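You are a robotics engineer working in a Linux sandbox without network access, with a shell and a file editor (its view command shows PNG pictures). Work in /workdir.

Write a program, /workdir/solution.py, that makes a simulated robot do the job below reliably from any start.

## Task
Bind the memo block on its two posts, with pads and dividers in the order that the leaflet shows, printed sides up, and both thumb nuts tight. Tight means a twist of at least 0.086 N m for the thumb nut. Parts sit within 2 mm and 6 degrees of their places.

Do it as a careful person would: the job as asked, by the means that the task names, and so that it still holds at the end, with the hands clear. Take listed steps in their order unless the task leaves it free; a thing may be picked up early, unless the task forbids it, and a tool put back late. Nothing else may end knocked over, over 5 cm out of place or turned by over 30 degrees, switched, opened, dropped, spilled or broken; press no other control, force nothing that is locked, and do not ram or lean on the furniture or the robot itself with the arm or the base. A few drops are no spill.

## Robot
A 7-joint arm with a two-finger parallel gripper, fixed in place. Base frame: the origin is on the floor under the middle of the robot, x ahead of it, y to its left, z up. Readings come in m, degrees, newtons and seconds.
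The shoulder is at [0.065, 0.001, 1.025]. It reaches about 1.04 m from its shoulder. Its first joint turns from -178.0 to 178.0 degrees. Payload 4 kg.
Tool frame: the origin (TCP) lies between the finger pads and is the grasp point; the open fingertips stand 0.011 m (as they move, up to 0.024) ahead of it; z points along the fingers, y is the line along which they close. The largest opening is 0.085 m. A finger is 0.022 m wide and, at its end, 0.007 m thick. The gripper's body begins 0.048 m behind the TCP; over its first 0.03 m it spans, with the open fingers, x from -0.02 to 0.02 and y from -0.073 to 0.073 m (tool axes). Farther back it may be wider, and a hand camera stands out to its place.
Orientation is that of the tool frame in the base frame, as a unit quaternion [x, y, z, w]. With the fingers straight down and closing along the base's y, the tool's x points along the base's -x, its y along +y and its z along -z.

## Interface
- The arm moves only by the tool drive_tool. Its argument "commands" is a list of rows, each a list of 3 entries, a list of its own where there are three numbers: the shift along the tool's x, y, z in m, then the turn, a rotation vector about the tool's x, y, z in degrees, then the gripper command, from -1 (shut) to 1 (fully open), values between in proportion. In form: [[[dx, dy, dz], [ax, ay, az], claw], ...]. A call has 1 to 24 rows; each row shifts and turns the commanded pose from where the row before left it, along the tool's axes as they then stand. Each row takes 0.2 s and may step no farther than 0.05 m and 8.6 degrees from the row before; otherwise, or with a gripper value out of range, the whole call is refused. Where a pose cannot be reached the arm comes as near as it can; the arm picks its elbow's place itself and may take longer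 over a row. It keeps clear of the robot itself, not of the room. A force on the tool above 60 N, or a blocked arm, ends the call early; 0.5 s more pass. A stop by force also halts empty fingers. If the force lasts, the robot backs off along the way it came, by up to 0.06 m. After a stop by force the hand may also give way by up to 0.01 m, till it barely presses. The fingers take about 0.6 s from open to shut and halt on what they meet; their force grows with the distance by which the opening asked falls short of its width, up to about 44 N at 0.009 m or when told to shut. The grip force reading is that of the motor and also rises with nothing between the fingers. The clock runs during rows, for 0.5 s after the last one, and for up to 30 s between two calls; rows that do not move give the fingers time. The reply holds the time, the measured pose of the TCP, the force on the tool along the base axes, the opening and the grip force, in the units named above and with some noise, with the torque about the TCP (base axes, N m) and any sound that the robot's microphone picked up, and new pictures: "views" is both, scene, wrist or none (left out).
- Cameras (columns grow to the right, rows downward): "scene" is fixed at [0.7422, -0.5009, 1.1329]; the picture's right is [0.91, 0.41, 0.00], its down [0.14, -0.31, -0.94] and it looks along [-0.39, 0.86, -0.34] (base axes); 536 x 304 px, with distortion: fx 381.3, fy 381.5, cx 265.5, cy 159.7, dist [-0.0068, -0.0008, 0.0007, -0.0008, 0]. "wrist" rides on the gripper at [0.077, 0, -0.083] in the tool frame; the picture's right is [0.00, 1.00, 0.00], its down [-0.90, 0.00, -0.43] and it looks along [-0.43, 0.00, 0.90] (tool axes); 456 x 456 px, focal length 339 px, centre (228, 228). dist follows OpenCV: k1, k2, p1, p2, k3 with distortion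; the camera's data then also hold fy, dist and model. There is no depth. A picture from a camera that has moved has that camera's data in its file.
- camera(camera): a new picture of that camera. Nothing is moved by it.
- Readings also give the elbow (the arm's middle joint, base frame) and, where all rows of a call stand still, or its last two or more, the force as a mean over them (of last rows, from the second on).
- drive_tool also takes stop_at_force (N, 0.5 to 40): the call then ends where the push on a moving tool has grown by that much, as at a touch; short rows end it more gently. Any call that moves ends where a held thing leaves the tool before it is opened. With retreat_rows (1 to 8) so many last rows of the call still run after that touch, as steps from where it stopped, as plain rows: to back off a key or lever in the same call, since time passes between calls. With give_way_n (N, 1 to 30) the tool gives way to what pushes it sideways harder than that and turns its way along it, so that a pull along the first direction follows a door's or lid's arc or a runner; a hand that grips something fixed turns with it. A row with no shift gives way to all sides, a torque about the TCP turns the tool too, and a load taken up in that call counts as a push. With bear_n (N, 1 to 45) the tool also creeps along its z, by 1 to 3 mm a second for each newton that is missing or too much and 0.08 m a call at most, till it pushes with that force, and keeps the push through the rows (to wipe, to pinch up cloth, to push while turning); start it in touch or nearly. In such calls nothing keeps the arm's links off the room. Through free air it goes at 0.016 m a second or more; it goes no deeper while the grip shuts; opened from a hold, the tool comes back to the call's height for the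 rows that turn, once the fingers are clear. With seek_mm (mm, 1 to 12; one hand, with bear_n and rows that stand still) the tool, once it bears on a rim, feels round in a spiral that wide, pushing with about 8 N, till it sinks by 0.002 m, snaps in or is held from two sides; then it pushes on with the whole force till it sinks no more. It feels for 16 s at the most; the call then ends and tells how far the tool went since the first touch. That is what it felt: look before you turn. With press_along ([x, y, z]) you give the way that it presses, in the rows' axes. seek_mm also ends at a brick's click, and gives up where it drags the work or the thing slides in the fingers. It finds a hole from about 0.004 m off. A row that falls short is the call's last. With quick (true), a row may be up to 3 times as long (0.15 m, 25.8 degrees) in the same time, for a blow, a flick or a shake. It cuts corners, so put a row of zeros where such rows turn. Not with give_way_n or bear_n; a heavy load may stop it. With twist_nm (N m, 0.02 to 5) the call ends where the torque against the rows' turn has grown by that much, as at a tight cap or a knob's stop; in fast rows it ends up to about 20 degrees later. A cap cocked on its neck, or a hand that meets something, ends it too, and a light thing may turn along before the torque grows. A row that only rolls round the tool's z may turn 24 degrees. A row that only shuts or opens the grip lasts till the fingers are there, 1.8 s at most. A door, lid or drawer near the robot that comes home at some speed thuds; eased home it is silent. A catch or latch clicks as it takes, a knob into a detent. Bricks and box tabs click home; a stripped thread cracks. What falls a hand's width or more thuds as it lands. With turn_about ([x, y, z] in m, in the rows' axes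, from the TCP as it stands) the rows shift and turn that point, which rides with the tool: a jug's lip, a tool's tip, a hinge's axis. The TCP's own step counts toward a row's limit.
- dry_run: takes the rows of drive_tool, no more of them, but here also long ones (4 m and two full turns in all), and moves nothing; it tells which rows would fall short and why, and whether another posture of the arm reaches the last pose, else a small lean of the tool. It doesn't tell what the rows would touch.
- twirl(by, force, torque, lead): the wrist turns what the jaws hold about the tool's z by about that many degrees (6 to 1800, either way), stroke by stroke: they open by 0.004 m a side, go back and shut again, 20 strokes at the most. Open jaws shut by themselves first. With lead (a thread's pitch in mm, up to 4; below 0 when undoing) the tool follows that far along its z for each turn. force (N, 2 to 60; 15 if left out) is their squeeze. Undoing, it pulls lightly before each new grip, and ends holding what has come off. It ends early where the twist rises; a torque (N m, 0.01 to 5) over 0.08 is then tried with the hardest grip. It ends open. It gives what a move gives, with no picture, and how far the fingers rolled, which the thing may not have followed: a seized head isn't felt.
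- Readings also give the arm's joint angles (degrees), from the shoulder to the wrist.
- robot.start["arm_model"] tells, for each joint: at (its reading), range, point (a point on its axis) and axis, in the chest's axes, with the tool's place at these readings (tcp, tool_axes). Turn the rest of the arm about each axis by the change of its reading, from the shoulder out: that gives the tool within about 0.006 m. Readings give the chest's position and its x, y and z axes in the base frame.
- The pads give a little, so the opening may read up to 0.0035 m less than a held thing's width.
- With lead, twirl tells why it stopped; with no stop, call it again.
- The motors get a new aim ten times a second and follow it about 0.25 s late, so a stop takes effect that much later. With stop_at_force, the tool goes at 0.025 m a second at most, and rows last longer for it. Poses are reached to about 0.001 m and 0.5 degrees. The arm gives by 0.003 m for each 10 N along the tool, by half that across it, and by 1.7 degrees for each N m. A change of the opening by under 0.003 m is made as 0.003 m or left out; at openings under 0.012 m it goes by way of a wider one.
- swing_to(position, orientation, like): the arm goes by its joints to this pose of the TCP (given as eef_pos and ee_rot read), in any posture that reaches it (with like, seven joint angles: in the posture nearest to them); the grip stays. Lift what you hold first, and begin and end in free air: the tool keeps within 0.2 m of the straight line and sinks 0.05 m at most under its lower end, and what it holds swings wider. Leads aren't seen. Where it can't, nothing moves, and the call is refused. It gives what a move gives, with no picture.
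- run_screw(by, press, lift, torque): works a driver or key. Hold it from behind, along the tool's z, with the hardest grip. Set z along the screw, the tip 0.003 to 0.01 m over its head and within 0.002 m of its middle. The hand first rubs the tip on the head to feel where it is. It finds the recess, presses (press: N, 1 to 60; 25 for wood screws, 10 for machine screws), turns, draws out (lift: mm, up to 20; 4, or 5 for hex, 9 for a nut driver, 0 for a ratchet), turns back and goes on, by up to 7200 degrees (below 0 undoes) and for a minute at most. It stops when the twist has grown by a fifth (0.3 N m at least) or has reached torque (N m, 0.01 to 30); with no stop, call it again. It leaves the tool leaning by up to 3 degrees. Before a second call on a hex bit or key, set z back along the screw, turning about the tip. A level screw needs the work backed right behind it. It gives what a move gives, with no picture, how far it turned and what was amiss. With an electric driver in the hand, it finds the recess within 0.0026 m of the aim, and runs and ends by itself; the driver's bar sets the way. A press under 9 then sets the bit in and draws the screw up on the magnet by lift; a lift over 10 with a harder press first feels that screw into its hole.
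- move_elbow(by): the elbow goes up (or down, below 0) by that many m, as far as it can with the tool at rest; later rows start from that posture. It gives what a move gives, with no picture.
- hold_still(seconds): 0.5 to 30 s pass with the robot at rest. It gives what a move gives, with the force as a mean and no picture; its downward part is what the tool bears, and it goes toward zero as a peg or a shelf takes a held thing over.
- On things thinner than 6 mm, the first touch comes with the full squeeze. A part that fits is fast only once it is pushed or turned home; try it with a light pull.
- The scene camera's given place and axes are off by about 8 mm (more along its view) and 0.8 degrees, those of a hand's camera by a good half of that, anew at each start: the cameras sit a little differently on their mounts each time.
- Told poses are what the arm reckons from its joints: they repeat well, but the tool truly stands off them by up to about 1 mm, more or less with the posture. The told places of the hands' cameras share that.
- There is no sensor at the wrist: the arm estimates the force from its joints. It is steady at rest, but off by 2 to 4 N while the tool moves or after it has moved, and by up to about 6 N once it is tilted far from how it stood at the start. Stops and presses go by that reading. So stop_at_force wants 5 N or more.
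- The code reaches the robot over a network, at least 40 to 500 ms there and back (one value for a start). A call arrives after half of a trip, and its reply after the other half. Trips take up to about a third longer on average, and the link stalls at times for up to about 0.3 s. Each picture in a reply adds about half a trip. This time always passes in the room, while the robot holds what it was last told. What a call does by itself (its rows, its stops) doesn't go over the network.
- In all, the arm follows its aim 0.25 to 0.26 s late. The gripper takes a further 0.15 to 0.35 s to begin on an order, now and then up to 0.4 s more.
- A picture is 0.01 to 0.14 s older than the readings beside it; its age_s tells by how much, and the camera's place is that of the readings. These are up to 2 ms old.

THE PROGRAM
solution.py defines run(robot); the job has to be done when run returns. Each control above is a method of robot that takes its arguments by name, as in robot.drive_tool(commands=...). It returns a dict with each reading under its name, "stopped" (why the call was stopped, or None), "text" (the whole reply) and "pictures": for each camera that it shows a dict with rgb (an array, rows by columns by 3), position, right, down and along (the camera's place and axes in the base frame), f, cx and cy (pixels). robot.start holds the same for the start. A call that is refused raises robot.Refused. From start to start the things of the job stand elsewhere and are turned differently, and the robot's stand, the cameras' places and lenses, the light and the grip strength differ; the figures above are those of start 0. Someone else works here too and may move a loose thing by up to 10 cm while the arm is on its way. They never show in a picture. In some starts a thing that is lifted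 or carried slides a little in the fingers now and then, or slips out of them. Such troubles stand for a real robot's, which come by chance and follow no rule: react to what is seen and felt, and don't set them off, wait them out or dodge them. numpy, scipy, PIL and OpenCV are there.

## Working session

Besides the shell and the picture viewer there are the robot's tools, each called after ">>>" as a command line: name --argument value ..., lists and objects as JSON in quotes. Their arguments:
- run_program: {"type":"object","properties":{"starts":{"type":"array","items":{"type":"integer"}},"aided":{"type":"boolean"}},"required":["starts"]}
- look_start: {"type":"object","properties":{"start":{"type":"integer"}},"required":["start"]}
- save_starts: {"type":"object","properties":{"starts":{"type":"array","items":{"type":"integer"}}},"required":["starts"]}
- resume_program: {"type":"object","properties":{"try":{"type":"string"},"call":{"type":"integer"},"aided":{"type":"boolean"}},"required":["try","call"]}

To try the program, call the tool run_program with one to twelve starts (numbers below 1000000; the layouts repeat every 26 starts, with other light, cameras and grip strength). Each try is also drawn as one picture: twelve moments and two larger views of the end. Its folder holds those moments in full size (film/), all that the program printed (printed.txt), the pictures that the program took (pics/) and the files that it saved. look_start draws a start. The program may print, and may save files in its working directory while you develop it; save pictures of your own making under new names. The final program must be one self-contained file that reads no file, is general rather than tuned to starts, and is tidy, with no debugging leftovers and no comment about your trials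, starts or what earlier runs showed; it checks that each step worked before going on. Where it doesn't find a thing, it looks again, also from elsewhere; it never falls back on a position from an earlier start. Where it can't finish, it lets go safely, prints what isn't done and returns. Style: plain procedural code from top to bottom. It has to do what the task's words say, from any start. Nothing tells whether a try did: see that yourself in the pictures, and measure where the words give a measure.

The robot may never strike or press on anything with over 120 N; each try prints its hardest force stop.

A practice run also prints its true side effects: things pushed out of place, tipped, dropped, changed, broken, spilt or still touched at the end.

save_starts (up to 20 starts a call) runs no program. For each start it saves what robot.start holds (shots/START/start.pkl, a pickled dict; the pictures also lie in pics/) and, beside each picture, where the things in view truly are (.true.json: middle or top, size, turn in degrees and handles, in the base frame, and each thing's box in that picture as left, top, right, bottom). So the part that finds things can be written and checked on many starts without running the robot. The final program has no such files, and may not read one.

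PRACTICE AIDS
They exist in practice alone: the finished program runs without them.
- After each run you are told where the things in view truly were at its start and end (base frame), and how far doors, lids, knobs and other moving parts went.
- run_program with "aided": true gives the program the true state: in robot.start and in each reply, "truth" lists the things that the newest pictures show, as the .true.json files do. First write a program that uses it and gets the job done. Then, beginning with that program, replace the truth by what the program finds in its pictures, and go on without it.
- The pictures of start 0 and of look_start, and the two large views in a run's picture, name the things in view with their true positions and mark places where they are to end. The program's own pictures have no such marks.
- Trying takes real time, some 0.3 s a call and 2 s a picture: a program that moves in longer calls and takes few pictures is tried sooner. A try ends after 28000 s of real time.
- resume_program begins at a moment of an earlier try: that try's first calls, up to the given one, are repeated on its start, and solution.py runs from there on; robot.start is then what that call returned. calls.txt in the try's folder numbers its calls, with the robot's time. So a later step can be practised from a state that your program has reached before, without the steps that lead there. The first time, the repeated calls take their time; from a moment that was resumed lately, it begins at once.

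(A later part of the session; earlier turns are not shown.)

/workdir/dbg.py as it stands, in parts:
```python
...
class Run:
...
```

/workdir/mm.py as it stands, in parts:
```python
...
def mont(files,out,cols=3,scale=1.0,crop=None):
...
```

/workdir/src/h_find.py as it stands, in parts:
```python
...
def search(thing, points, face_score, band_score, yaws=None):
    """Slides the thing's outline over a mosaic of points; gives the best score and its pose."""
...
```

```bash
cd /workdir && cat build.sh show.sh ed.py resume.py dbg.py; ls runs | tail -15
```

```text
#!/bin/sh
cd /workdir; cat src/[a-s]_*.py > solution.py; [ "$1" = final ] || cat src/z_debug.py >> solution.py; python3 -m py_compile solution.py
#!/bin/sh
# brief log: only anomalies
for s in "$@"; do f=$(ls -d runs/*start$s | tail -1); echo "== $f"; python3 - $f/log.txt <<'P'
import sys,re
L=open(sys.argv[1]).read().split('\n'); out=[]
for l in L:
    t=l[11:].strip()
    bad=False
    if re.match(r'(SHORT|ODD|NO ROUTE|route|Traceback|File|look_for|press_down|drag_|read_order)',t) or 'Error' in l: bad='->' in t or not re.match(r'look_for|press_down|drag_',t)
    if t.startswith('ODD') and int(l[:5])<30: bad=False
    if re.match(r'(thread_on|hover_over_posts|screw_on|take_stock|refit_base|find_base|calibrate_at_base).*-> (False|None)',t): bad=True
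    if t.startswith('refit_held') and ('None' in t or float(re.search(r'-> ([\d.]+)',t)[1])>2): bad=True
    if t.startswith('is_seated') and ('False' in t or float(re.search(r'flat([\d.]+)',t)[1])<.7): bad=True
    if t.startswith('feel') and int(l[:5])>60 and float(re.search(r'-> (-?[\d.]+)',t)[1])>1.2: bad=True
    if t.startswith('ease_down') and float(re.search(r'of ([\d.]+)',t)[1])-float(re.search(r'-> (-?[\d.]+)',t)[1])>1: bad=True
    if re.match('tighten|take_off|unearth|slide_free|plan_slide|turn_face|turn_over|toppling',t): bad=True
    if t.startswith('best_grasp') and ('None' in t or float(re.search(r'cost([\d.]+)',t)[1])>3.5): bad=True
    pass
    if bad: out.append((l[:11]+t)[:170])
print('\n'.join(out[:int(__import__('os').environ.get('N',30))]), '\n..%d'%len(out))
P
done
def sub(f,a,b,n=1):
    s=open('/workdir/src/'+f).read(); assert s.count(a)>=1,(f,a); assert n!=1 or s.count(a)==1,(f,a,s.count(a)); open('/workdir/src/'+f,'w').write(s.replace(a,b))
def fn(f,name,new):
    import re
    s=open('/workdir/src/'+f).read(); m=re.search(r'^def '+name+r'\(.*?(?=\n\n\n|\Z)',s,re.S|re.M); assert m,name
    tail=s[m.end():] or '\n'
    open('/workdir/src/'+f,'w').write(s[:m.start()]+new.strip('\n')+tail if new.strip() else s[:m.start()]+tail.lstrip('\n'))
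"""python3 resume.py RUN VIEW [TAG] [MAXTHINGS] [extra.py]: solution.py := program that goes on from that view of that run (dev only)"""
from dbg import *
import base64,zlib,subprocess
d,n=sys.argv[1],int(sys.argv[2]); tag=sys.argv[3] if len(sys.argv)>3 else ''; k=int(sys.argv[4]) if len(sys.argv)>4 else 99
r=Run(d); j=r.job(n,tag); del j.view; del j.points
for t in j.loose+j.stack+[j.held]*(j.held is not None):
    f=make_parts().get(t.name) or make_nut(); t.colours=f.colours
    for a,b in vars(f).items(): vars(t).setdefault(a,b)
subprocess.run('./build.sh'); blob=base64.b64encode(zlib.compress(pickle.dumps((j,r.S['origin'])))).decode()
open('solution.py','a').write(f'''
def _run(robot):
    import base64,zlib
    job,origin=_pk.loads(zlib.decompress(base64.b64decode({blob!r})))
    h,w=job.on_table.shape; job.points=np.dstack([*np.meshgrid(np.arange(w)*0.002,np.arange(h)*0.002),np.zeros((h,w))])+origin
    job.robot=robot; note(job,robot.start); _J[0]=job; look(job)
    if 'before' in globals(): before(job)
    if job.held is not None: set_down(job)
    things=[t for n in job.order+['nut'] for t in job.loose if t.name==n]
    for t in things[:{k}]:
        if not bind(job,t): print('NOT DONE',t.name); break
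    travel(job, high_pose(job.bearing, 20), gap=FULL_GAP)
'''+(open(sys.argv[5]).read() if len(sys.argv)>5 else ''))
if 'clocks' in r.S: print(os.path.basename(r.d),'call',min((l.split() for l in open(r.d+'/calls.txt')),key=lambda l:abs(float(l[1])-r.S['clocks'][n-1])))
from lib import *
import json,copy
class Run:
    def __init__(s,d):
        s.d=sorted(glob.glob(f'/workdir/runs/*{d}'))[-1]; s.S=pickle.load(open(s.d+'/snaps.pkl','rb')); s.pics=sorted(glob.glob(s.d+'/pics/*_wrist.png'),key=lambda f:int(os.path.basename(f).split('_')[0]))
        s.pics=[p for p in s.pics if not os.path.basename(p).startswith('000')]
    def job(s,n,tag=''):
        c=[x for x in s.S['snaps'] if x[1]==n and x[0].startswith(tag)] or [x for x in s.S['snaps'] if x[1]<=n and x[0].startswith(tag)][-1:]
        j=Record(**copy.deepcopy(c[0][2]),**s.S['fixed']); h,w=j.on_table.shape
        j.points=np.dstack([*np.meshgrid(np.arange(w)*0.002,np.arange(h)*0.002),np.zeros((h,w))])+s.S['origin']
        if j.green is not None: j.view=s.view(max(n,1),j)
        return j
    def view(s,n,j):
        f=s.pics[n-1]; p=json.load(open(f[:-4]+'.json')); p=p.get('camera',p) if isinstance(p.get('camera'),dict) else p; p['rgb']=cv2.imread(f)[...,::-1]
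        g=s.S['gaps'][n-1] if 'gaps' in s.S else (2*j.held.half[1] if j.held else j.gap)
        v=make_view(p,g); v.camera=nudged(v.told,j.mount); label_view(v,j.green); return v
def get(j,name): return [t for t in j.loose+j.stack+([j.held] if j.held else []) if t.name==name][0]
def dots(im,uv,c,k=1,r=5):
    for q in uv: cv2.circle(im,tuple(np.round(((q+.5)*k-.5)*8).astype(int).clip(-9999,99999).tolist()),r,c,-1,cv2.LINE_AA,3)
def overlay(v,things,hiders=(),k=1,matches=True):
    im=cv2.resize(bgr(v),None,fx=k,fy=k,interpolation=cv2.INTER_CUBIC); cl=clear_of(v,hiders)
    if len(hiders): im[cv2.resize(cl,None,fx=k,fy=k)<0.5]//=2
    for p,T in things:
        if T is None: continue
        dots(im,project(v,apply(T,np.vstack([p.rim,p.bores])[:,:3])),(0,255,255),k,4)
        if matches:
            m=edge_matches(p,T,v,odds_of(v,p.colours),cl,3,True); uv=project(v,apply(T,m.points)); e=m.target-np.sum(uv*m.across,1)
            q=uv+m.across*e[:,None]; dots(im,q[abs(e)<1.2],(0,255,0),k,7); dots(im,q[abs(e)>=1.2],(0,0,255),k,7)
    return im
def scene(v,j,k=1): return overlay(v,[(t,t.pose) for t in j.loose],k=k,matches=False)
032_start123
033_start111
034_start116
035_start110
035_start115
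035_start117
035_start119
035_start120
035_start121
035_start122
035_start124
035_start125
035_start126
035_start127
035_start128
```

```bash
cd /workdir && grep -n "is_seated\|strip" runs/035_start110/log.txt | head -70 | cut -c1-200
```

```text
32:  127 v16   is_seated blue -> [True True] flat1.00 free1.00 off0.7 shows0.99 tilt0.3 dz-0.8 base (465.9 304.8 767.0 y178.2 t0.0)
49:  188 v23   is_seated purple -> [True True] flat0.91 free1.00 off1.4 shows1.00 tilt1.4 dz-1.2 base (466.1 306.5 767.0 y177.5 t0.0)
85:  295 v36   is_seated green -> [True True] flat0.81 free0.81 off0.8 shows0.80 tilt0.4 dz-0.2 base (465.9 305.0 767.0 y178.1 t0.0)
102:  354 v43   is_seated teal -> [True True] flat0.92 free1.00 off0.9 shows0.99 tilt1.1 dz-1.3 base (465.8 306.8 767.0 y177.7 t0.0)
121:  411 v51   is_seated yellow -> [True True] flat1.00 free1.00 off0.4 shows0.81 tilt0.3 dz-0.4 base (466.0 304.9 767.0 y178.1 t0.0)
145:  473 v60   is_seated red -> [True True] flat0.90 free1.00 off0.8 shows1.00 tilt1.4 dz-1.5 base (465.7 305.7 767.0 y178.1 t0.0)
162:  525 v67   is_seated orange -> [False True] flat0.58 free0.59 off1.1 shows0.39 tilt1.4 dz-0.4 base (465.6 305.8 767.0 y178.3 t0.0)
179:  570 v74   is_seated orange -> [True True] flat0.82 free0.82 off1.0 shows0.44 tilt1.1 dz-0.5 base (465.7 305.9 767.0 y178.3 t0.0)
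212:  673 v86   is_seated white -> [True True] flat0.96 free1.00 off1.0 shows1.00 tilt1.3 dz-0.8 base (466.3 304.9 767.0 y178.2 t0.0)
229:  749 v93   is_seated pink -> [True True] flat0.66 free0.75 off1.9 shows0.79 tilt7.9 dz3.4 base (465.9 304.6 767.0 y177.8 t0.0)
250:  805 v101  is_seated cover -> [True True] flat0.78 free0.80 off0.8 shows0.89 tilt11.7 dz2.9 base (465.7 305.8 767.0 y177.9 t0.0)
252:  805 v101 pick_up strip True
253:  810 v102  best_grasp strip -> plan(spin180 lean14 shift0 depth5.5 cost0.9 roll-47 direct) (684.9 -51.3 756.0 y132.9 t0.0) sh1.00
254:  815 v103  best_grasp strip -> plan(spin180 lean14 shift0 depth5.5 cost0.9 roll-47 direct) (685.1 -51.5 756.0 y132.9 t0.0) sh0.97
267:  854 v108  is_seated strip -> [False False] flat0.41 free0.42 off12.1 shows1.00 tilt30.6 dz27.7 base (465.8 305.6 767.0 y177.9 t0.0)
269:  854 v108 pick_up strip True
271:  857 v109 pick_up strip True
273:  860 v110 pick_up strip True
274:  863 v111  best_grasp strip -> plan(spin0 lean14 shift0 depth5.5 cost0.8 roll-32 direct) (474.3 283.5 914.5 y1.7 t15.7) sh0.23
275:  866 v112  best_grasp strip -> plan(spin0 lean14 shift0 depth5.5 cost0.8 roll-34 direct) (475.5 283.3 921.0 y1.4 t9.7) sh0.23
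280:  878 v112 unearth strip
281:  878 v112  look_for strip
284:  883 v114 pick_up strip True
285:  886 v115  best_grasp strip -> plan(spin0 lean14 shift12 depth5.5 cost1.3 roll-54 direct) (462.8 286.4 819.5 y-3.1 t17.6) sh0.85
286:  889 v116  best_grasp strip -> plan(spin0 lean14 shift12 depth5.5 cost1.3 roll-51 direct) (463.1 286.3 812.1 y-3.2 t14.2) sh0.74
291:  901 v116 unearth strip
292:  901 v116  look_for strip
295:  907 v118 pick_up strip True
297:  910 v119 pick_up strip True
298:  912 v120  best_grasp strip -> plan(spin0 lean14 shift-12 depth5.5 cost1.2 roll-35 direct) (444.4 283.7 913.4 y1.6 t15.9) sh0.28
300:  916 v121 pick_up strip True
302:  920 v122 pick_up strip True
303:  923 v123  best_grasp strip -> plan(spin0 lean14 shift-12 depth5.5 cost1.3 roll-47 direct) (463.7 287.2 913.4 y-3.8 t0.0) sh0.31
305:  926 v124 pick_up strip True
307:  929 v125 pick_up strip True
308:  932 v126  best_grasp strip -> plan(spin0 lean14 shift-12 depth5.5 cost1.2 roll-40 direct) (465.0 282.6 913.7 y1.6 t0.0) sh0.31
310:  935 v127 pick_up strip True
312:  938 v128 pick_up strip True
313:  941 v129  best_grasp strip -> plan(spin0 lean14 shift-12 depth5.5 cost1.2 roll-44 direct) (464.7 281.2 914.1 y-1.8 t0.0) sh0.45
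315:  944 v130 pick_up strip True
317:  947 v131 pick_up strip True
318:  950 v132  best_grasp strip -> plan(spin180 lean14 shift0 depth5.5 cost0.8 roll-39 direct) (462.3 282.3 914.3 y-178.2 t0.0) sh0.30
319:  953 v133  best_grasp strip -> plan(spin180 lean14 shift0 depth5.5 cost0.8 roll-35 direct) (466.1 281.7 909.0 y179.4 t14.2) sh0.28
324:  969 v133 unearth strip
325:  969 v133  look_for strip
328:  975 v135 pick_up strip True
329:  978 v136  best_grasp strip -> plan(spin0 lean14 shift-12 depth5.5 cost1.3 roll-58 direct) (462.6 286.6 821.4 y-3.1 t19.5) sh0.79
330:  978 v136  slide_free strip
331:  978 v136   plan_slide strip -> [(466.4 286.6 847.4 y35.2 t14.0) ] (466.4 286.6 847.4 y35.2 t14.0)[-12.39 -38.03   0.  ]
336:  988 v136 pick_up strip True
337:  990 v137  best_grasp strip -> plan(spin180 lean14 shift0 depth5.5 cost0.9 roll-55 direct) (459.4 284.0 817.4 y175.6 t14.6) sh0.77
338:  995 v138  best_grasp strip -> plan(spin180 lean14 shift0 depth5.5 cost0.9 roll-49 direct) (462.9 285.6 809.2 y176.5 t6.5) sh0.69
343: 1007 v138 unearth strip
344: 1007 v138  look_for strip
347: 1012 v140 pick_up strip True
349: 1015 v141 pick_up strip True
350: 1018 v142  best_grasp strip -> plan(spin0 lean14 shift0 depth5.5 cost0.8 roll-34 direct) (444.9 284.2 912.7 y1.3 t16.5) sh0.30
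352: 1022 v143 pick_up strip True
```

```bash
cd /workdir && cat mm.py lib.py && python3 - <<'P'
from dbg import *
import mm
r=Run('035_start110')
ims=[cv2.imread(r.pics[n-1]) for n in (67,107,108,109,113,114,115,116)]
mm.mont(ims,'tmp/m.png',4,1.0)
P
```

```text
import sys,cv2,numpy as np
def mont(files,out,cols=3,scale=1.0,crop=None):
    ims=[]
    for f in files:
        im=cv2.imread(f) if isinstance(f,str) else f
        if crop: im=im[crop[1]:crop[3],crop[0]:crop[2]]
        im=cv2.resize(im,None,fx=scale,fy=scale,interpolation=cv2.INTER_CUBIC if scale>1 else cv2.INTER_AREA)
        if isinstance(f,str): cv2.putText(im,f.split('/')[-1][:3],(3,14),0,0.5,(0,255,255),1)
        ims.append(im)
    h=max(i.shape[0] for i in ims);w=max(i.shape[1] for i in ims)
    ims=[cv2.copyMakeBorder(i,0,h-i.shape[0],0,w-i.shape[1],0) for i in ims]
    while len(ims)%cols: ims.append(np.zeros_like(ims[0]))
    cv2.imwrite(out,np.vstack([np.hstack(ims[i:i+cols]) for i in range(0,len(ims),cols)]))
if __name__=='__main__':
    d=sys.argv[1]; cols=int(sys.argv[2]); sc=float(sys.argv[3])
    import glob
    mont([sorted(glob.glob(f'{d}/pics/{int(n):03d}_wrist.png'))[0] for n in sys.argv[4:]],'/workdir/tmp/m.png',cols,sc)
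import pickle,glob,time,sys,os
import mm
def load_src(g,names=None):
    for f in sorted(glob.glob('/workdir/src/[a-s]_*.py')):
        exec(compile(open(f).read(),f,'exec'),g)
load_src(globals())
np.set_printoptions(precision=2,suppress=True,linewidth=200)
STARTS=sorted(int(os.path.basename(f)[1:-4]) for f in glob.glob('/workdir/data/d*.pkl'))
def data(s): return pickle.load(open(f'/workdir/data/d{s}.pkl','rb'))
SHORT={'blue paper pad':'blue','green paper pad':'green','yellow paper pad':'yellow','orange paper pad':'orange','pink paper pad':'pink','purple tab divider':'purple','teal tab divider':'teal','red tab divider':'red','white tab divider':'white','floral memo cover':'cover','brass binding strip':'strip','thumb nut':'nut','memo block base':'base'}
def bgr(v): return np.clip(v.rgb[...,::-1],0,255).astype(np.uint8).copy()
```

View /workdir/tmp/m.png

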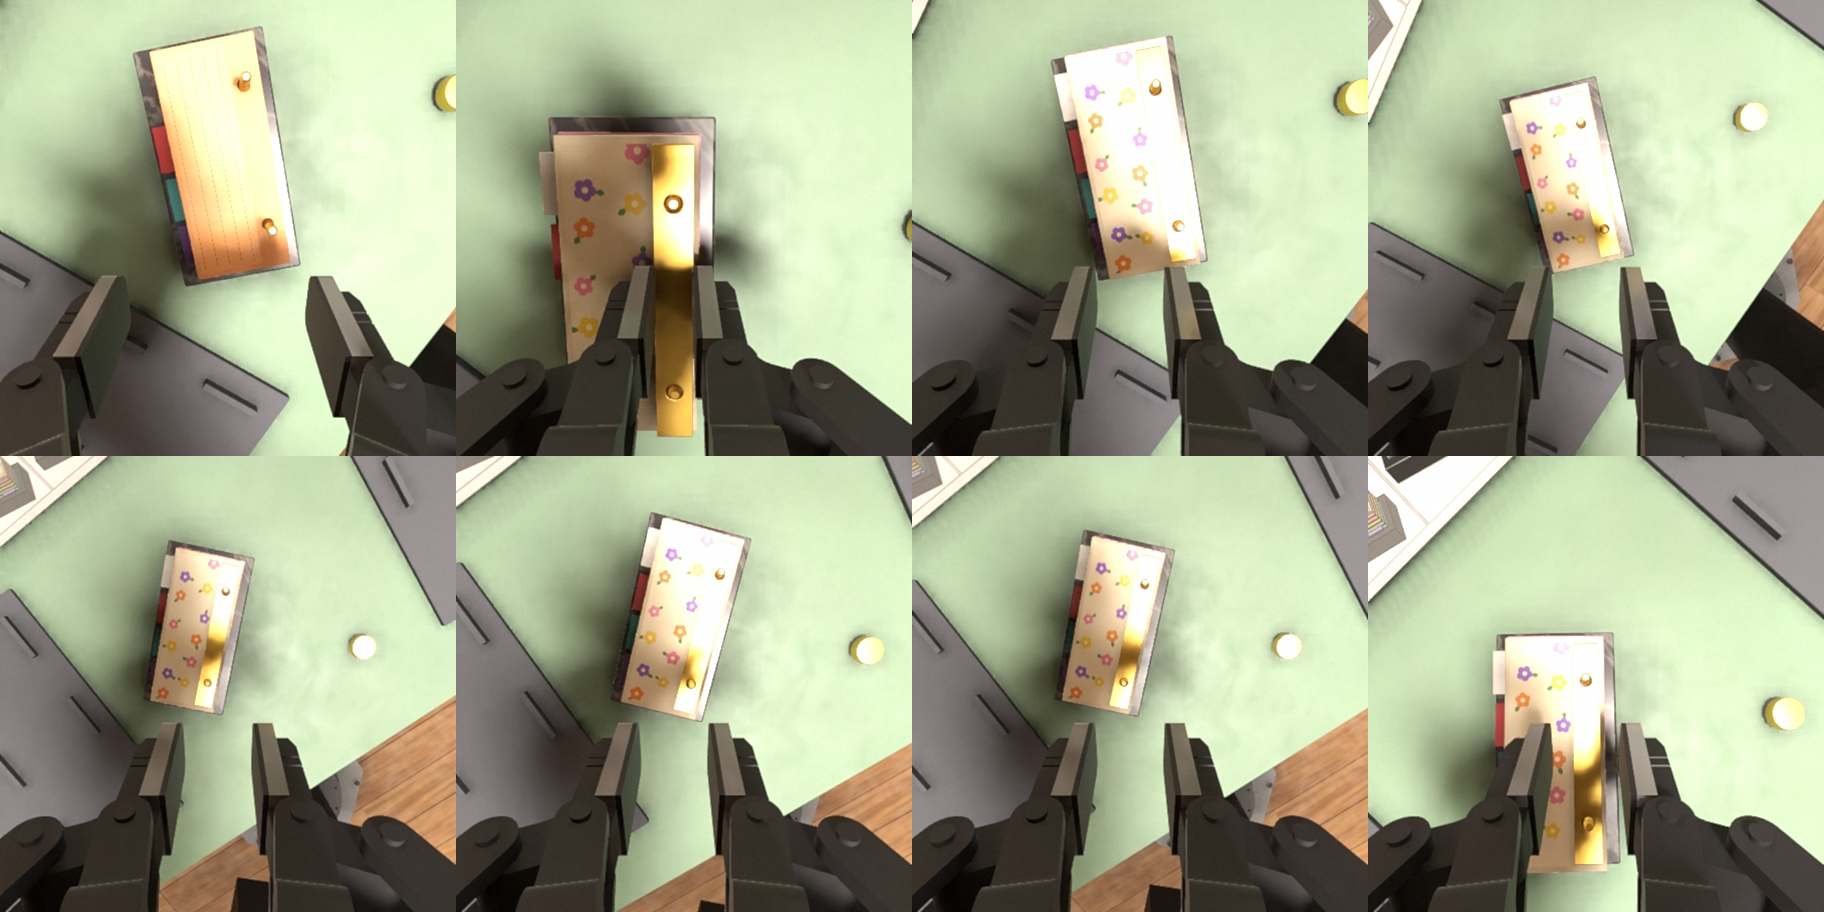

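```bash
cd /workdir && grep -n -B14 -A12 "press_down" runs/035_start119/log.txt | head -60 | cut -c1-190; grep -h "is_seated" runs/03[2-5]*/log.txt | grep -v "True True" | cut -c1-150 | head -30; grep -h "is_seated" runs/03[2-5]*/log.txt | wc -l
```

```text
155-  518 v66   best_grasp white -> plan(spin0 lean14 shift0 depth5.5 cost0.9 roll-63 direct) (747.4 153.0 755.5 y-45.3 t0.5) sh0.99
156-  529 v66   feel  -> 0.59m  z773.3
157-  534 v67   refit_held  -> 0.96m (-4.9 -0.1 16.8 y0.3 t14.0) gap52.2 F16 sh0.47 0.92
158-  534 v67  pick_up -> True gap52.2 F16
159-  534 v67  thread_on
160-  534 v67   hover_over_posts
161-  534 v67    sighting_pose (368.9 390.7 832.8 y14.8 t14.0) -> (322.4 331.9 836.8 y14.8 t14.0) [-60. -45.   4.]
162-  544 v68    refit_held  -> 0.00m (-4.9 -0.1 16.8 y0.3 t14.0) gap52.2 F16 sh0.78 0.79
163-  544 v68    refit_base  -> True (369.0 388.9 766.8 y14.6 t0.0)
164-  547 v69    refit_held  -> 0.69m (-4.7 0.0 16.5 y0.4 t13.6) gap52.2 F16 sh0.81 0.86
165-  547 v69   hover_over_posts -> (369.2 391.1 832.4 y15.0 t13.6) 
166-  558 v69   ease_down (369.2 391.1 832.4 y15.0 t13.6) -> 11.20m of 10.5 miss [-0.07  0.47  0.05  0.02] F[0.8, 0.8, 0.6]
167-  558 v70   refit_held  -> 0.94m (-4.7 -0.1 17.0 y0.3 t14.3) gap52.2 F16 sh0.80 0.87
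168-  567 v71   is_seated white -> [True False] flat0.58 free0.97 off1.1 shows1.00 tilt5.1 dz4.3 base (369.0 388.9 766.8 y14.6 t0.0)
169:  567 v71   press_down white
170-  575 v71    SHORT clock: 574.8|eef_pos: [0.3661, 0.4084, 0.8193]|ee_rot: [0.614, 0.79, 0.001, 0.003]|contact_force: [0.3, -1.4, 8.3]|mean force: [0.25, -1.38, 8.39]|ft_ want (364.2 407.
171-  575 v71    feel  -> 4.80m  z819.1
172:  577 v71   press_down -> None 
173-  580 v71   SHORT clock: 579.6|eef_pos: [0.3782, 0.3393, 0.8737]|ee_rot: [0.625, 0.77, 0.079, -0.104]|contact_force: [-2.0, 0.5, 0.4]|mean force: [-1.89, 0.49, 0.42]|ft want (379.0 339.9
174-  581 v71   swing (374.3 298.6 1010.8 y101.5 t15.0)
175-  584 v71   swing -> None 
176-  587 v72   is_seated white -> [True False] flat0.60 free0.97 off0.9 shows1.00 tilt5.0 dz4.0 base (369.0 388.9 766.8 y14.6 t0.0)
177-  587 v72  thread_on -> False 
178-  587 v72  pick_up white True
179-  590 v73   best_grasp white -> plan(spin0 lean14 shift0 depth4.0 cost0.9 roll-50 direct) (366.6 391.7 797.3 y14.5 t10.7) sh0.93
180-  596 v74   best_grasp white -> plan(spin0 lean14 shift0 depth5.5 cost0.9 roll-45 direct) (368.0 391.4 794.8 y14.7 t5.0) sh0.98
181-  605 v74   feel  -> -0.07m  z811.9
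182-  610 v75   refit_held  -> 0.88m (-4.6 -0.1 17.1 y0.3 t14.6) gap52.2 F16 sh0.53 0.82
183-  610 v75  pick_up -> True gap52.2 F16
184-  610 v75  thread_on
  723 v77   is_seated pink -> [True False] flat0.53 free0.99 off0.5 shows0.96 tilt4.6 dz4.4 base (442.5 413.8 766.0 y-34.5 t0.0)
  737 v106  is_seated strip -> [False True] flat0.81 free0.80 off3.3 shows0.98 tilt21.5 dz3.0 base (410.3 363.4 766.4 y-74.9 t0.0)
  525 v67   is_seated orange -> [False True] flat0.58 free0.59 off1.1 shows0.39 tilt1.4 dz-0.4 base (465.6 305.8 767.0 y178.3 t0.0)
  854 v108  is_seated strip -> [False False] flat0.41 free0.42 off12.1 shows1.00 tilt30.6 dz27.7 base (465.8 305.6 767.0 y177.9 t0.0)
  567 v71   is_seated white -> [True False] flat0.58 free0.97 off1.1 shows1.00 tilt5.1 dz4.3 base (369.0 388.9 766.8 y14.6 t0.0)
  587 v72   is_seated white -> [True False] flat0.60 free0.97 off0.9 shows1.00 tilt5.0 dz4.0 base (369.0 388.9 766.8 y14.6 t0.0)
  764 v98   is_seated pink -> [True False] flat0.64 free1.00 off0.6 shows0.99 tilt3.5 dz3.8 base (398.7 406.9 766.1 y-65.1 t0.0)
191
```

```bash
cd /workdir && python3 - <<'P'
from dbg import *
import mm
r=Run('035_start119')
ims=[cv2.imread(r.pics[n-1]) for n in (70,71,72,74)]
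mm.mont(ims,'tmp/m.png',4,1.0)
P
grep -h -A6 "is_seated pink -> \[True False" runs/03[2-5]*/log.txt | cut -c1-220; grep -n " 57[0-9]\.\| 580\.\| 56[6-9]\." runs/035_start119/calls.txt | cut -c1-200
```

```text
  723 v77   is_seated pink -> [True False] flat0.53 free0.99 off0.5 shows0.96 tilt4.6 dz4.4 base (442.5 413.8 766.0 y-34.5 t0.0)
  723 v77   press_down pink
  729 v77    feel  -> 2.30m  z818.4
  730 v77   press_down -> None 
  734 v78   is_seated pink -> [True True] flat0.95 free0.96 off0.8 shows0.99 tilt1.3 dz-0.2 base (441.8 413.8 766.0 y-34.3 t0.0)
  734 v78  thread_on -> True 
  734 v78  unearth cover
--
  764 v98   is_seated pink -> [True False] flat0.64 free1.00 off0.6 shows0.99 tilt3.5 dz3.8 base (398.7 406.9 766.1 y-65.1 t0.0)
  764 v98   press_down pink
  769 v98    feel  -> 1.30m  z818.1
  770 v98   press_down -> None 
  773 v99   is_seated pink -> [True True] flat1.00 free1.00 off0.8 shows0.98 tilt0.1 dz-0.1 base (398.7 406.9 766.1 y-65.1 t0.0)
  773 v99  thread_on -> True 
  773 v99  pick_up cover True
382:382 566.6 s drive_tool
383:383 571.5 s drive_tool
384:384 573.7 s drive_tool
385:385 574.8 s drive_tool
386:386 575.8 s drive_tool
387:387 576.9 s drive_tool
388:388 578.5 s drive_tool
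389:389 579.6 s drive_tool
```

View /workdir/tmp/m.png

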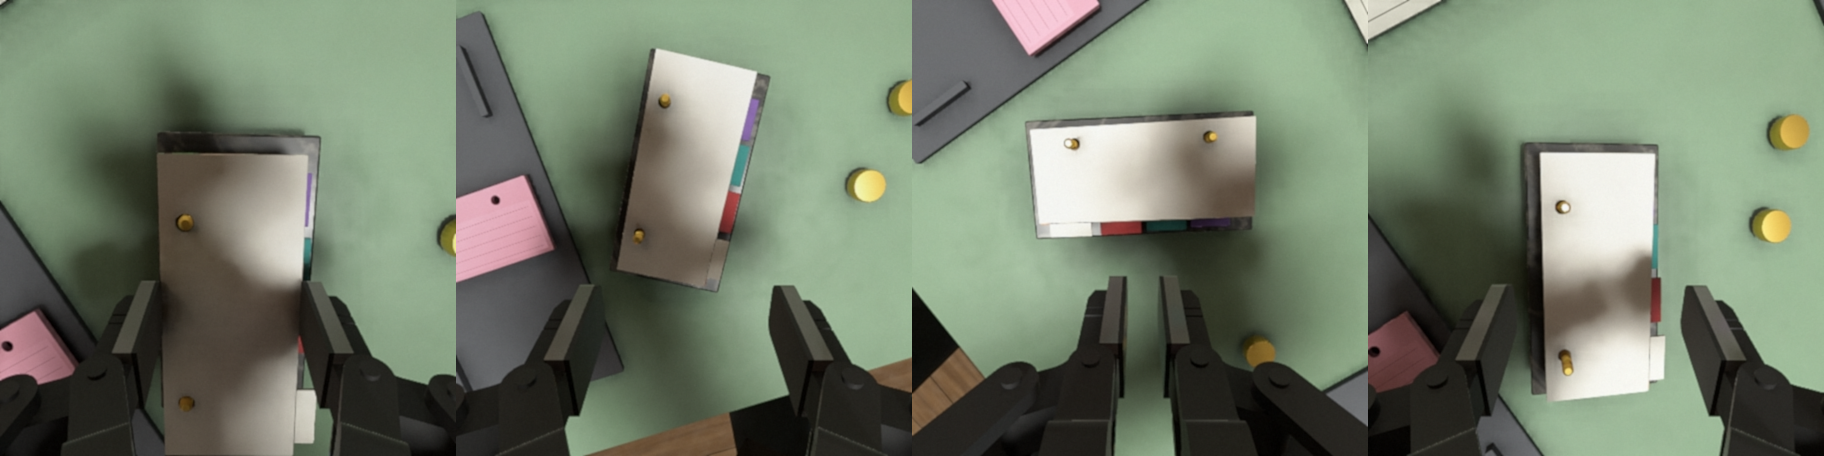

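```bash
cd /workdir && grep -n -A70 "pick_up nut" runs/035_start117/log.txt | sed -n 1,95p | cut -c1-200
```

```text
308:  903 v113 pick_up nut True
309-  909 v114  best_grasp nut -> plan(spin15 lean0 shift0 depth9.5 cost0.0 roll4 direct) (447.3 91.3 753.0 y1.9 t0.0) sh1.00
310-  914 v115  best_grasp nut -> plan(spin0 lean0 shift0 depth9.5 cost0.0 roll-7 direct) (447.5 91.2 753.0 y5.9 t0.0) sh0.92
311-  926 v115  feel  -> 0.72m  z768.0
312-  930 v116  refit_held  -> 0.25m (-0.7 0.1 15.0 y7.3 t0.2) gap21.6 F21 sh0.96 0.98
313-  930 v116 pick_up -> True gap21.6 F21
314-  930 v116 screw_on
315-  930 v116  hover_over_posts
316-  930 v116   sighting_pose (373.0 411.2 840.4 y52.7 t0.0) -> (360.9 395.3 844.4 y52.7 t0.0) [-9. 18.  4.]
317-  938 v117   refit_held  -> 0.00m (-0.7 0.1 15.0 y7.3 t0.2) gap21.6 F21 sh0.94 0.96
318-  938 v117   refit_base  -> True (374.7 451.4 765.9 y114.8 t0.0)
319-  941 v118   refit_held  -> 0.00m (-0.7 0.1 15.0 y7.3 t0.2) gap21.6 F21 sh0.94 0.94
320-  941 v118  hover_over_posts -> (372.9 411.3 840.4 y52.7 t0.0) 
321-  964 v118  ease_down (372.9 411.3 840.4 y52.7 t0.0) -> 6.57m of 10.0 miss [-0.29 -0.4 ] F[1.8, -1.6, 4.6]
322-  994 v118  SHORT clock: 993.9|eef_pos: [0.3658, 0.4148, 0.8225]|ee_rot: [0.895, 0.447, 0.002, 0.002]|contact_force: [-0.5, 0.4, -1.2]|mean force: [-0.51, 0.35, -1.24]| want (372.6 410.7 827.0 y52
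323-  995 v118  twirl None z822.0 920.0 [-1.2, -0.3, -1.2] 
324- 1057 v118  twirl None z823.1 720.0 [-1.6, 1.1, -0.7] 
325- 1117 v118  twirl the twist at the wrist rose to the torque asked for z822.9 425.0 [-1.3, 0.8, -0.3] 
326- 1170 v118  twirl the twist at the wrist rose to the torque asked for z822.9 2.0 [1.0, 0.9, -1.5] 
327- 1182 v118  tighten -> 5.74 
328- 1183 v118 screw_on -> True 
329: 1183 v118 pick_up nut True
330- 1186 v119  best_grasp nut -> plan(spin60 lean0 shift0 depth9.5 cost0.0 roll1 direct) (279.1 408.6 753.0 y2.5 t0.0) sh1.00
331- 1191 v120  best_grasp nut -> plan(spin60 lean0 shift0 depth9.5 cost0.0 roll-3 direct) (279.2 408.5 753.0 y-1.2 t0.0) sh0.83
332- 1198 v120  feel  -> -0.06m  z767.2
333- 1202 v121  refit_held  -> 0.36m (0.6 -0.0 14.2 y67.7 t0.3) gap22.0 F23 sh0.71 0.77
334- 1202 v121 pick_up -> True gap22.0 F23
335- 1202 v121 screw_on
336- 1202 v121  hover_over_posts
337- 1202 v121   sighting_pose (342.2 475.6 839.6 y59.3 t0.0) -> (298.6 431.7 843.6 y59.3 t0.0) [-22.  58.   4.]
338- 1206 v122   refit_held  -> 0.00m (0.6 -0.0 14.2 y67.7 t0.3) gap22.0 F23 sh0.96 0.96
339- 1206 v122   refit_base  -> False (374.7 451.4 765.9 y114.8 t0.0)
340- 1206 v122   find_base [] -> True (362.4 449.6 766.0 y-68.7 t0.0)
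341- 1206 v122   sighting_pose (392.9 422.5 839.7 y51.8 t0.0) -> (308.6 412.5 843.7 y51.8 t0.0) [-21. -82.   4.]
342- 1209 v123   refit_held  -> 0.00m (0.6 -0.0 14.2 y67.7 t0.3) gap22.0 F23 sh0.96 0.94
343- 1209 v123   refit_base  -> True (362.0 448.1 766.0 y-69.0 t0.0)
344- 1212 v124   refit_held  -> 0.00m (0.6 -0.0 14.2 y67.7 t0.3) gap22.0 F23 sh1.00 0.96
345- 1212 v124  hover_over_posts -> (392.3 420.8 839.7 y51.7 t0.0) 
346- 1231 v124  ease_down (392.3 420.8 839.7 y51.7 t0.0) -> 10.54m of 10.0 miss [-0.3   0.11] F[-0.2, 0.8, -0.7]
347- 1242 v124  twirl the grip shut on nothing z834.8 440.0 [-0.8, 0.4, -0.9] 
348- 1300 v124  tighten -> 0.00m 
349- 1300 v124  take_off
350- 1302 v124   set_down
351- 1305 v124   set_down -> None 
352- 1305 v124  take_off -> None 
353- 1305 v124 screw_on -> False 
354- 1305 v124 unearth nut
355- 1305 v124  look_for nut
356- 1351 v137  look_for -> False 
357- 1351 v137 unearth -> False 
```

```bash
cd /workdir && for f in runs/03[2-5]*/log.txt; do python3 - $f <<'P'
import sys,re
L=open(sys.argv[1]).read().split('\n')
out=[]
for i,l in enumerate(L):
    if l[11:].strip().startswith('screw_on') and '->' not in l:
        s=''
        for m in L[i-3:i+12]:
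            t=m[11:].strip()
            if t.startswith('refit_held'): s+=' ['+re.sub(r'refit_held\s+-> ','',t).replace(' gap','g')[:34]+']'
            if t.startswith('ease_down'): s+=' SUNK '+re.search(r'-> ([\d.]+)',t)[1]; break
        print(sys.argv[1][5:17],s[:170])
P
done
```

```text
032_start111  [0.92m (-0.4 -0.0 14.6 y54.4 t0.1)g] [0.10m (-0.5 0.0 14.6 y51.6 t0.1)g2] [0.00m (-0.5 0.0 14.6 y51.6 t0.1)g2] SUNK 8.39
032_start111  [0.33m (-0.7 -0.1 16.9 y36.2 t0.2)g] [0.06m (-0.7 -0.0 16.9 y42.3 t0.2)g] [0.00m (-0.7 -0.0 16.9 y42.3 t0.2)g] SUNK 9.31
032_start113  [0.41m (0.6 -0.0 14.4 y38.2 t0.3)g2]
032_start114  [0.66m (0.3 -0.0 13.7 y55.2 t0.3)g2] [0.16m (0.2 -0.1 13.7 y69.9 t0.3)g2] [0.08m (0.2 -0.2 13.7 y80.4 t0.3)g2] SUNK 7.91
032_start114  [0.91m (-0.5 0.0 14.9 y53.7 t0.2)g2] [0.00m (-0.5 0.0 14.9 y53.7 t0.2)g2] [0.12m (-0.6 -0.1 14.9 y47.8 t0.2)g] SUNK 8.58
032_start118  [1.61m (1.8 0.1 13.6 y66.3 t0.3)g21] [0.07m (1.7 0.0 13.6 y75.4 t0.3)g21] [0.15m (1.6 0.1 13.6 y59.8 t0.3)g21] SUNK 7.08
032_start118  [0.12m (0.5 0.0 13.6 y14.2 t0.5)g22] [0.00m (0.5 0.0 13.6 y14.2 t0.5)g22] [0.00m (0.5 0.0 13.6 y14.2 t0.5)g22] SUNK 8.21
035_start115  [0.53m (-0.3 -0.2 14.2 y-56.1 t0.5)] [0.00m (-0.3 -0.2 14.2 y-56.1 t0.5)] [0.00m (-0.3 -0.2 14.2 y-56.1 t0.5)] SUNK 8.61
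035_start115  [1.13m (1.6 -0.1 14.1 y-23.4 t0.3)g] [0.11m (1.4 -0.0 14.1 y-17.7 t0.3)g] [0.03m (1.4 -0.1 14.1 y-8.0 t0.3)g2] SUNK 7.99
035_start117  [0.25m (-0.7 0.1 15.0 y7.3 t0.2)g21] [0.00m (-0.7 0.1 15.0 y7.3 t0.2)g21] [0.00m (-0.7 0.1 15.0 y7.3 t0.2)g21] SUNK 6.57
035_start117  [0.36m (0.6 -0.0 14.2 y67.7 t0.3)g2] [0.00m (0.6 -0.0 14.2 y67.7 t0.3)g2] [0.00m (0.6 -0.0 14.2 y67.7 t0.3)g2] [0.00m (0.6 -0.0 14.2 y67.7 t0.3)g2] SUNK 10.54
035_start119  [0.53m (0.0 -0.0 14.1 y5.9 t0.2)g21] [0.00m (0.0 -0.0 14.1 y5.9 t0.2)g21] [0.00m (0.0 -0.0 14.1 y5.9 t0.2)g21] SUNK 8.83
035_start119  [0.17m (-0.1 -0.1 13.2 y52.0 t0.1)g] [0.13m (-0.3 -0.1 13.2 y58.4 t0.1)g] [0.00m (-0.3 -0.1 13.2 y58.4 t0.1)g] SUNK 8.63
035_start120  [0.47m (-0.1 -0.1 13.8 y5.2 t0.4)g2] [0.00m (-0.1 -0.1 13.8 y5.2 t0.4)g2] [0.07m (-0.1 -0.0 13.8 y14.4 t0.4)g] SUNK 8.18
035_start120  [0.54m (-0.3 0.1 13.9 y25.5 t0.2)g2] [1.34m (1.0 0.1 13.9 y10.2 t0.2)g21] [0.05m (1.0 0.1 13.9 y13.3 t0.2)g21] SUNK 7.12
035_start121  [1.24m (1.3 -0.1 13.6 y-169.1 t0.4)] [0.23m (1.6 0.0 13.6 y-164.7 t0.4)g] [0.09m (1.5 0.0 13.6 y-154.7 t0.4)g] SUNK 7.57
035_start121  [0.29m (0.0 0.1 13.8 y34.4 t0.0)g22] [0.05m (0.0 0.1 13.8 y42.7 t0.0)g22] [0.02m (-0.0 0.1 13.8 y50.5 t0.0)g2] SUNK 8.65
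035_start122  [0.42m (0.7 0.1 13.9 y1.9 t0.2)g22.] [0.00m (0.7 0.1 13.9 y1.9 t0.2)g22.] [0.00m (0.7 0.1 13.9 y1.9 t0.2)g22.] SUNK 8.29
035_start122  [1.00m (1.6 -0.0 12.9 y15.5 t0.2)g2] [0.05m (1.6 0.0 12.9 y24.1 t0.2)g21] [0.03m (1.6 -0.0 12.9 y32.2 t0.2)g2] SUNK 7.11
035_start124  [0.52m (-0.5 -0.0 14.0 y39.7 t0.1)g] [0.00m (-0.5 -0.0 14.0 y39.7 t0.1)g] [0.00m (-0.5 -0.0 14.0 y39.7 t0.1)g] SUNK 8.82
035_start124  [0.80m (0.3 0.0 14.4 y22.6 t0.2)g21] [0.10m (0.2 0.0 14.4 y14.8 t0.2)g21] [0.00m (0.2 0.0 14.4 y14.8 t0.2)g21] SUNK 8.83
035_start126  [0.58m (0.4 0.0 14.8 y35.7 t0.2)g22] [0.00m (0.4 0.0 14.8 y35.7 t0.2)g22] [0.00m (0.4 0.0 14.8 y35.7 t0.2)g22] SUNK 8.49
035_start126  [0.38m (0.5 0.0 13.6 y-9.2 t0.2)g21] [0.00m (0.5 0.0 13.6 y-9.2 t0.2)g21] [0.00m (0.5 0.0 13.6 y-9.2 t0.2)g21] SUNK 8.31
035_start127  [1.83m (1.5 -0.0 13.5 y62.0 t0.2)g2] [0.00m (1.5 -0.0 13.5 y62.0 t0.2)g2] [0.00m (1.5 -0.0 13.5 y62.0 t0.2)g2] SUNK 8.21
035_start127  [2.81m (2.5 -0.0 13.7 y1.1 t0.1)g22] [0.36m (2.4 0.3 13.7 y-9.0 t0.1)g22] [0.10m (2.4 0.2 13.7 y-1.3 t0.1)g22] SUNK 7.76
035_start128  [0.45m (-0.6 -0.0 14.3 y51.3 t0.1)g] [0.00m (-0.6 -0.0 14.3 y51.3 t0.1)g] [0.00m (-0.6 -0.0 14.3 y51.3 t0.1)g] SUNK 8.56
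035_start128  [0.23m (-0.1 0.0 14.4 y9.0 t0.3)g22] [0.00m (-0.1 0.0 14.4 y9.0 t0.3)g22] [0.00m (-0.1 0.0 14.4 y9.0 t0.3)g22] SUNK 8.90
```

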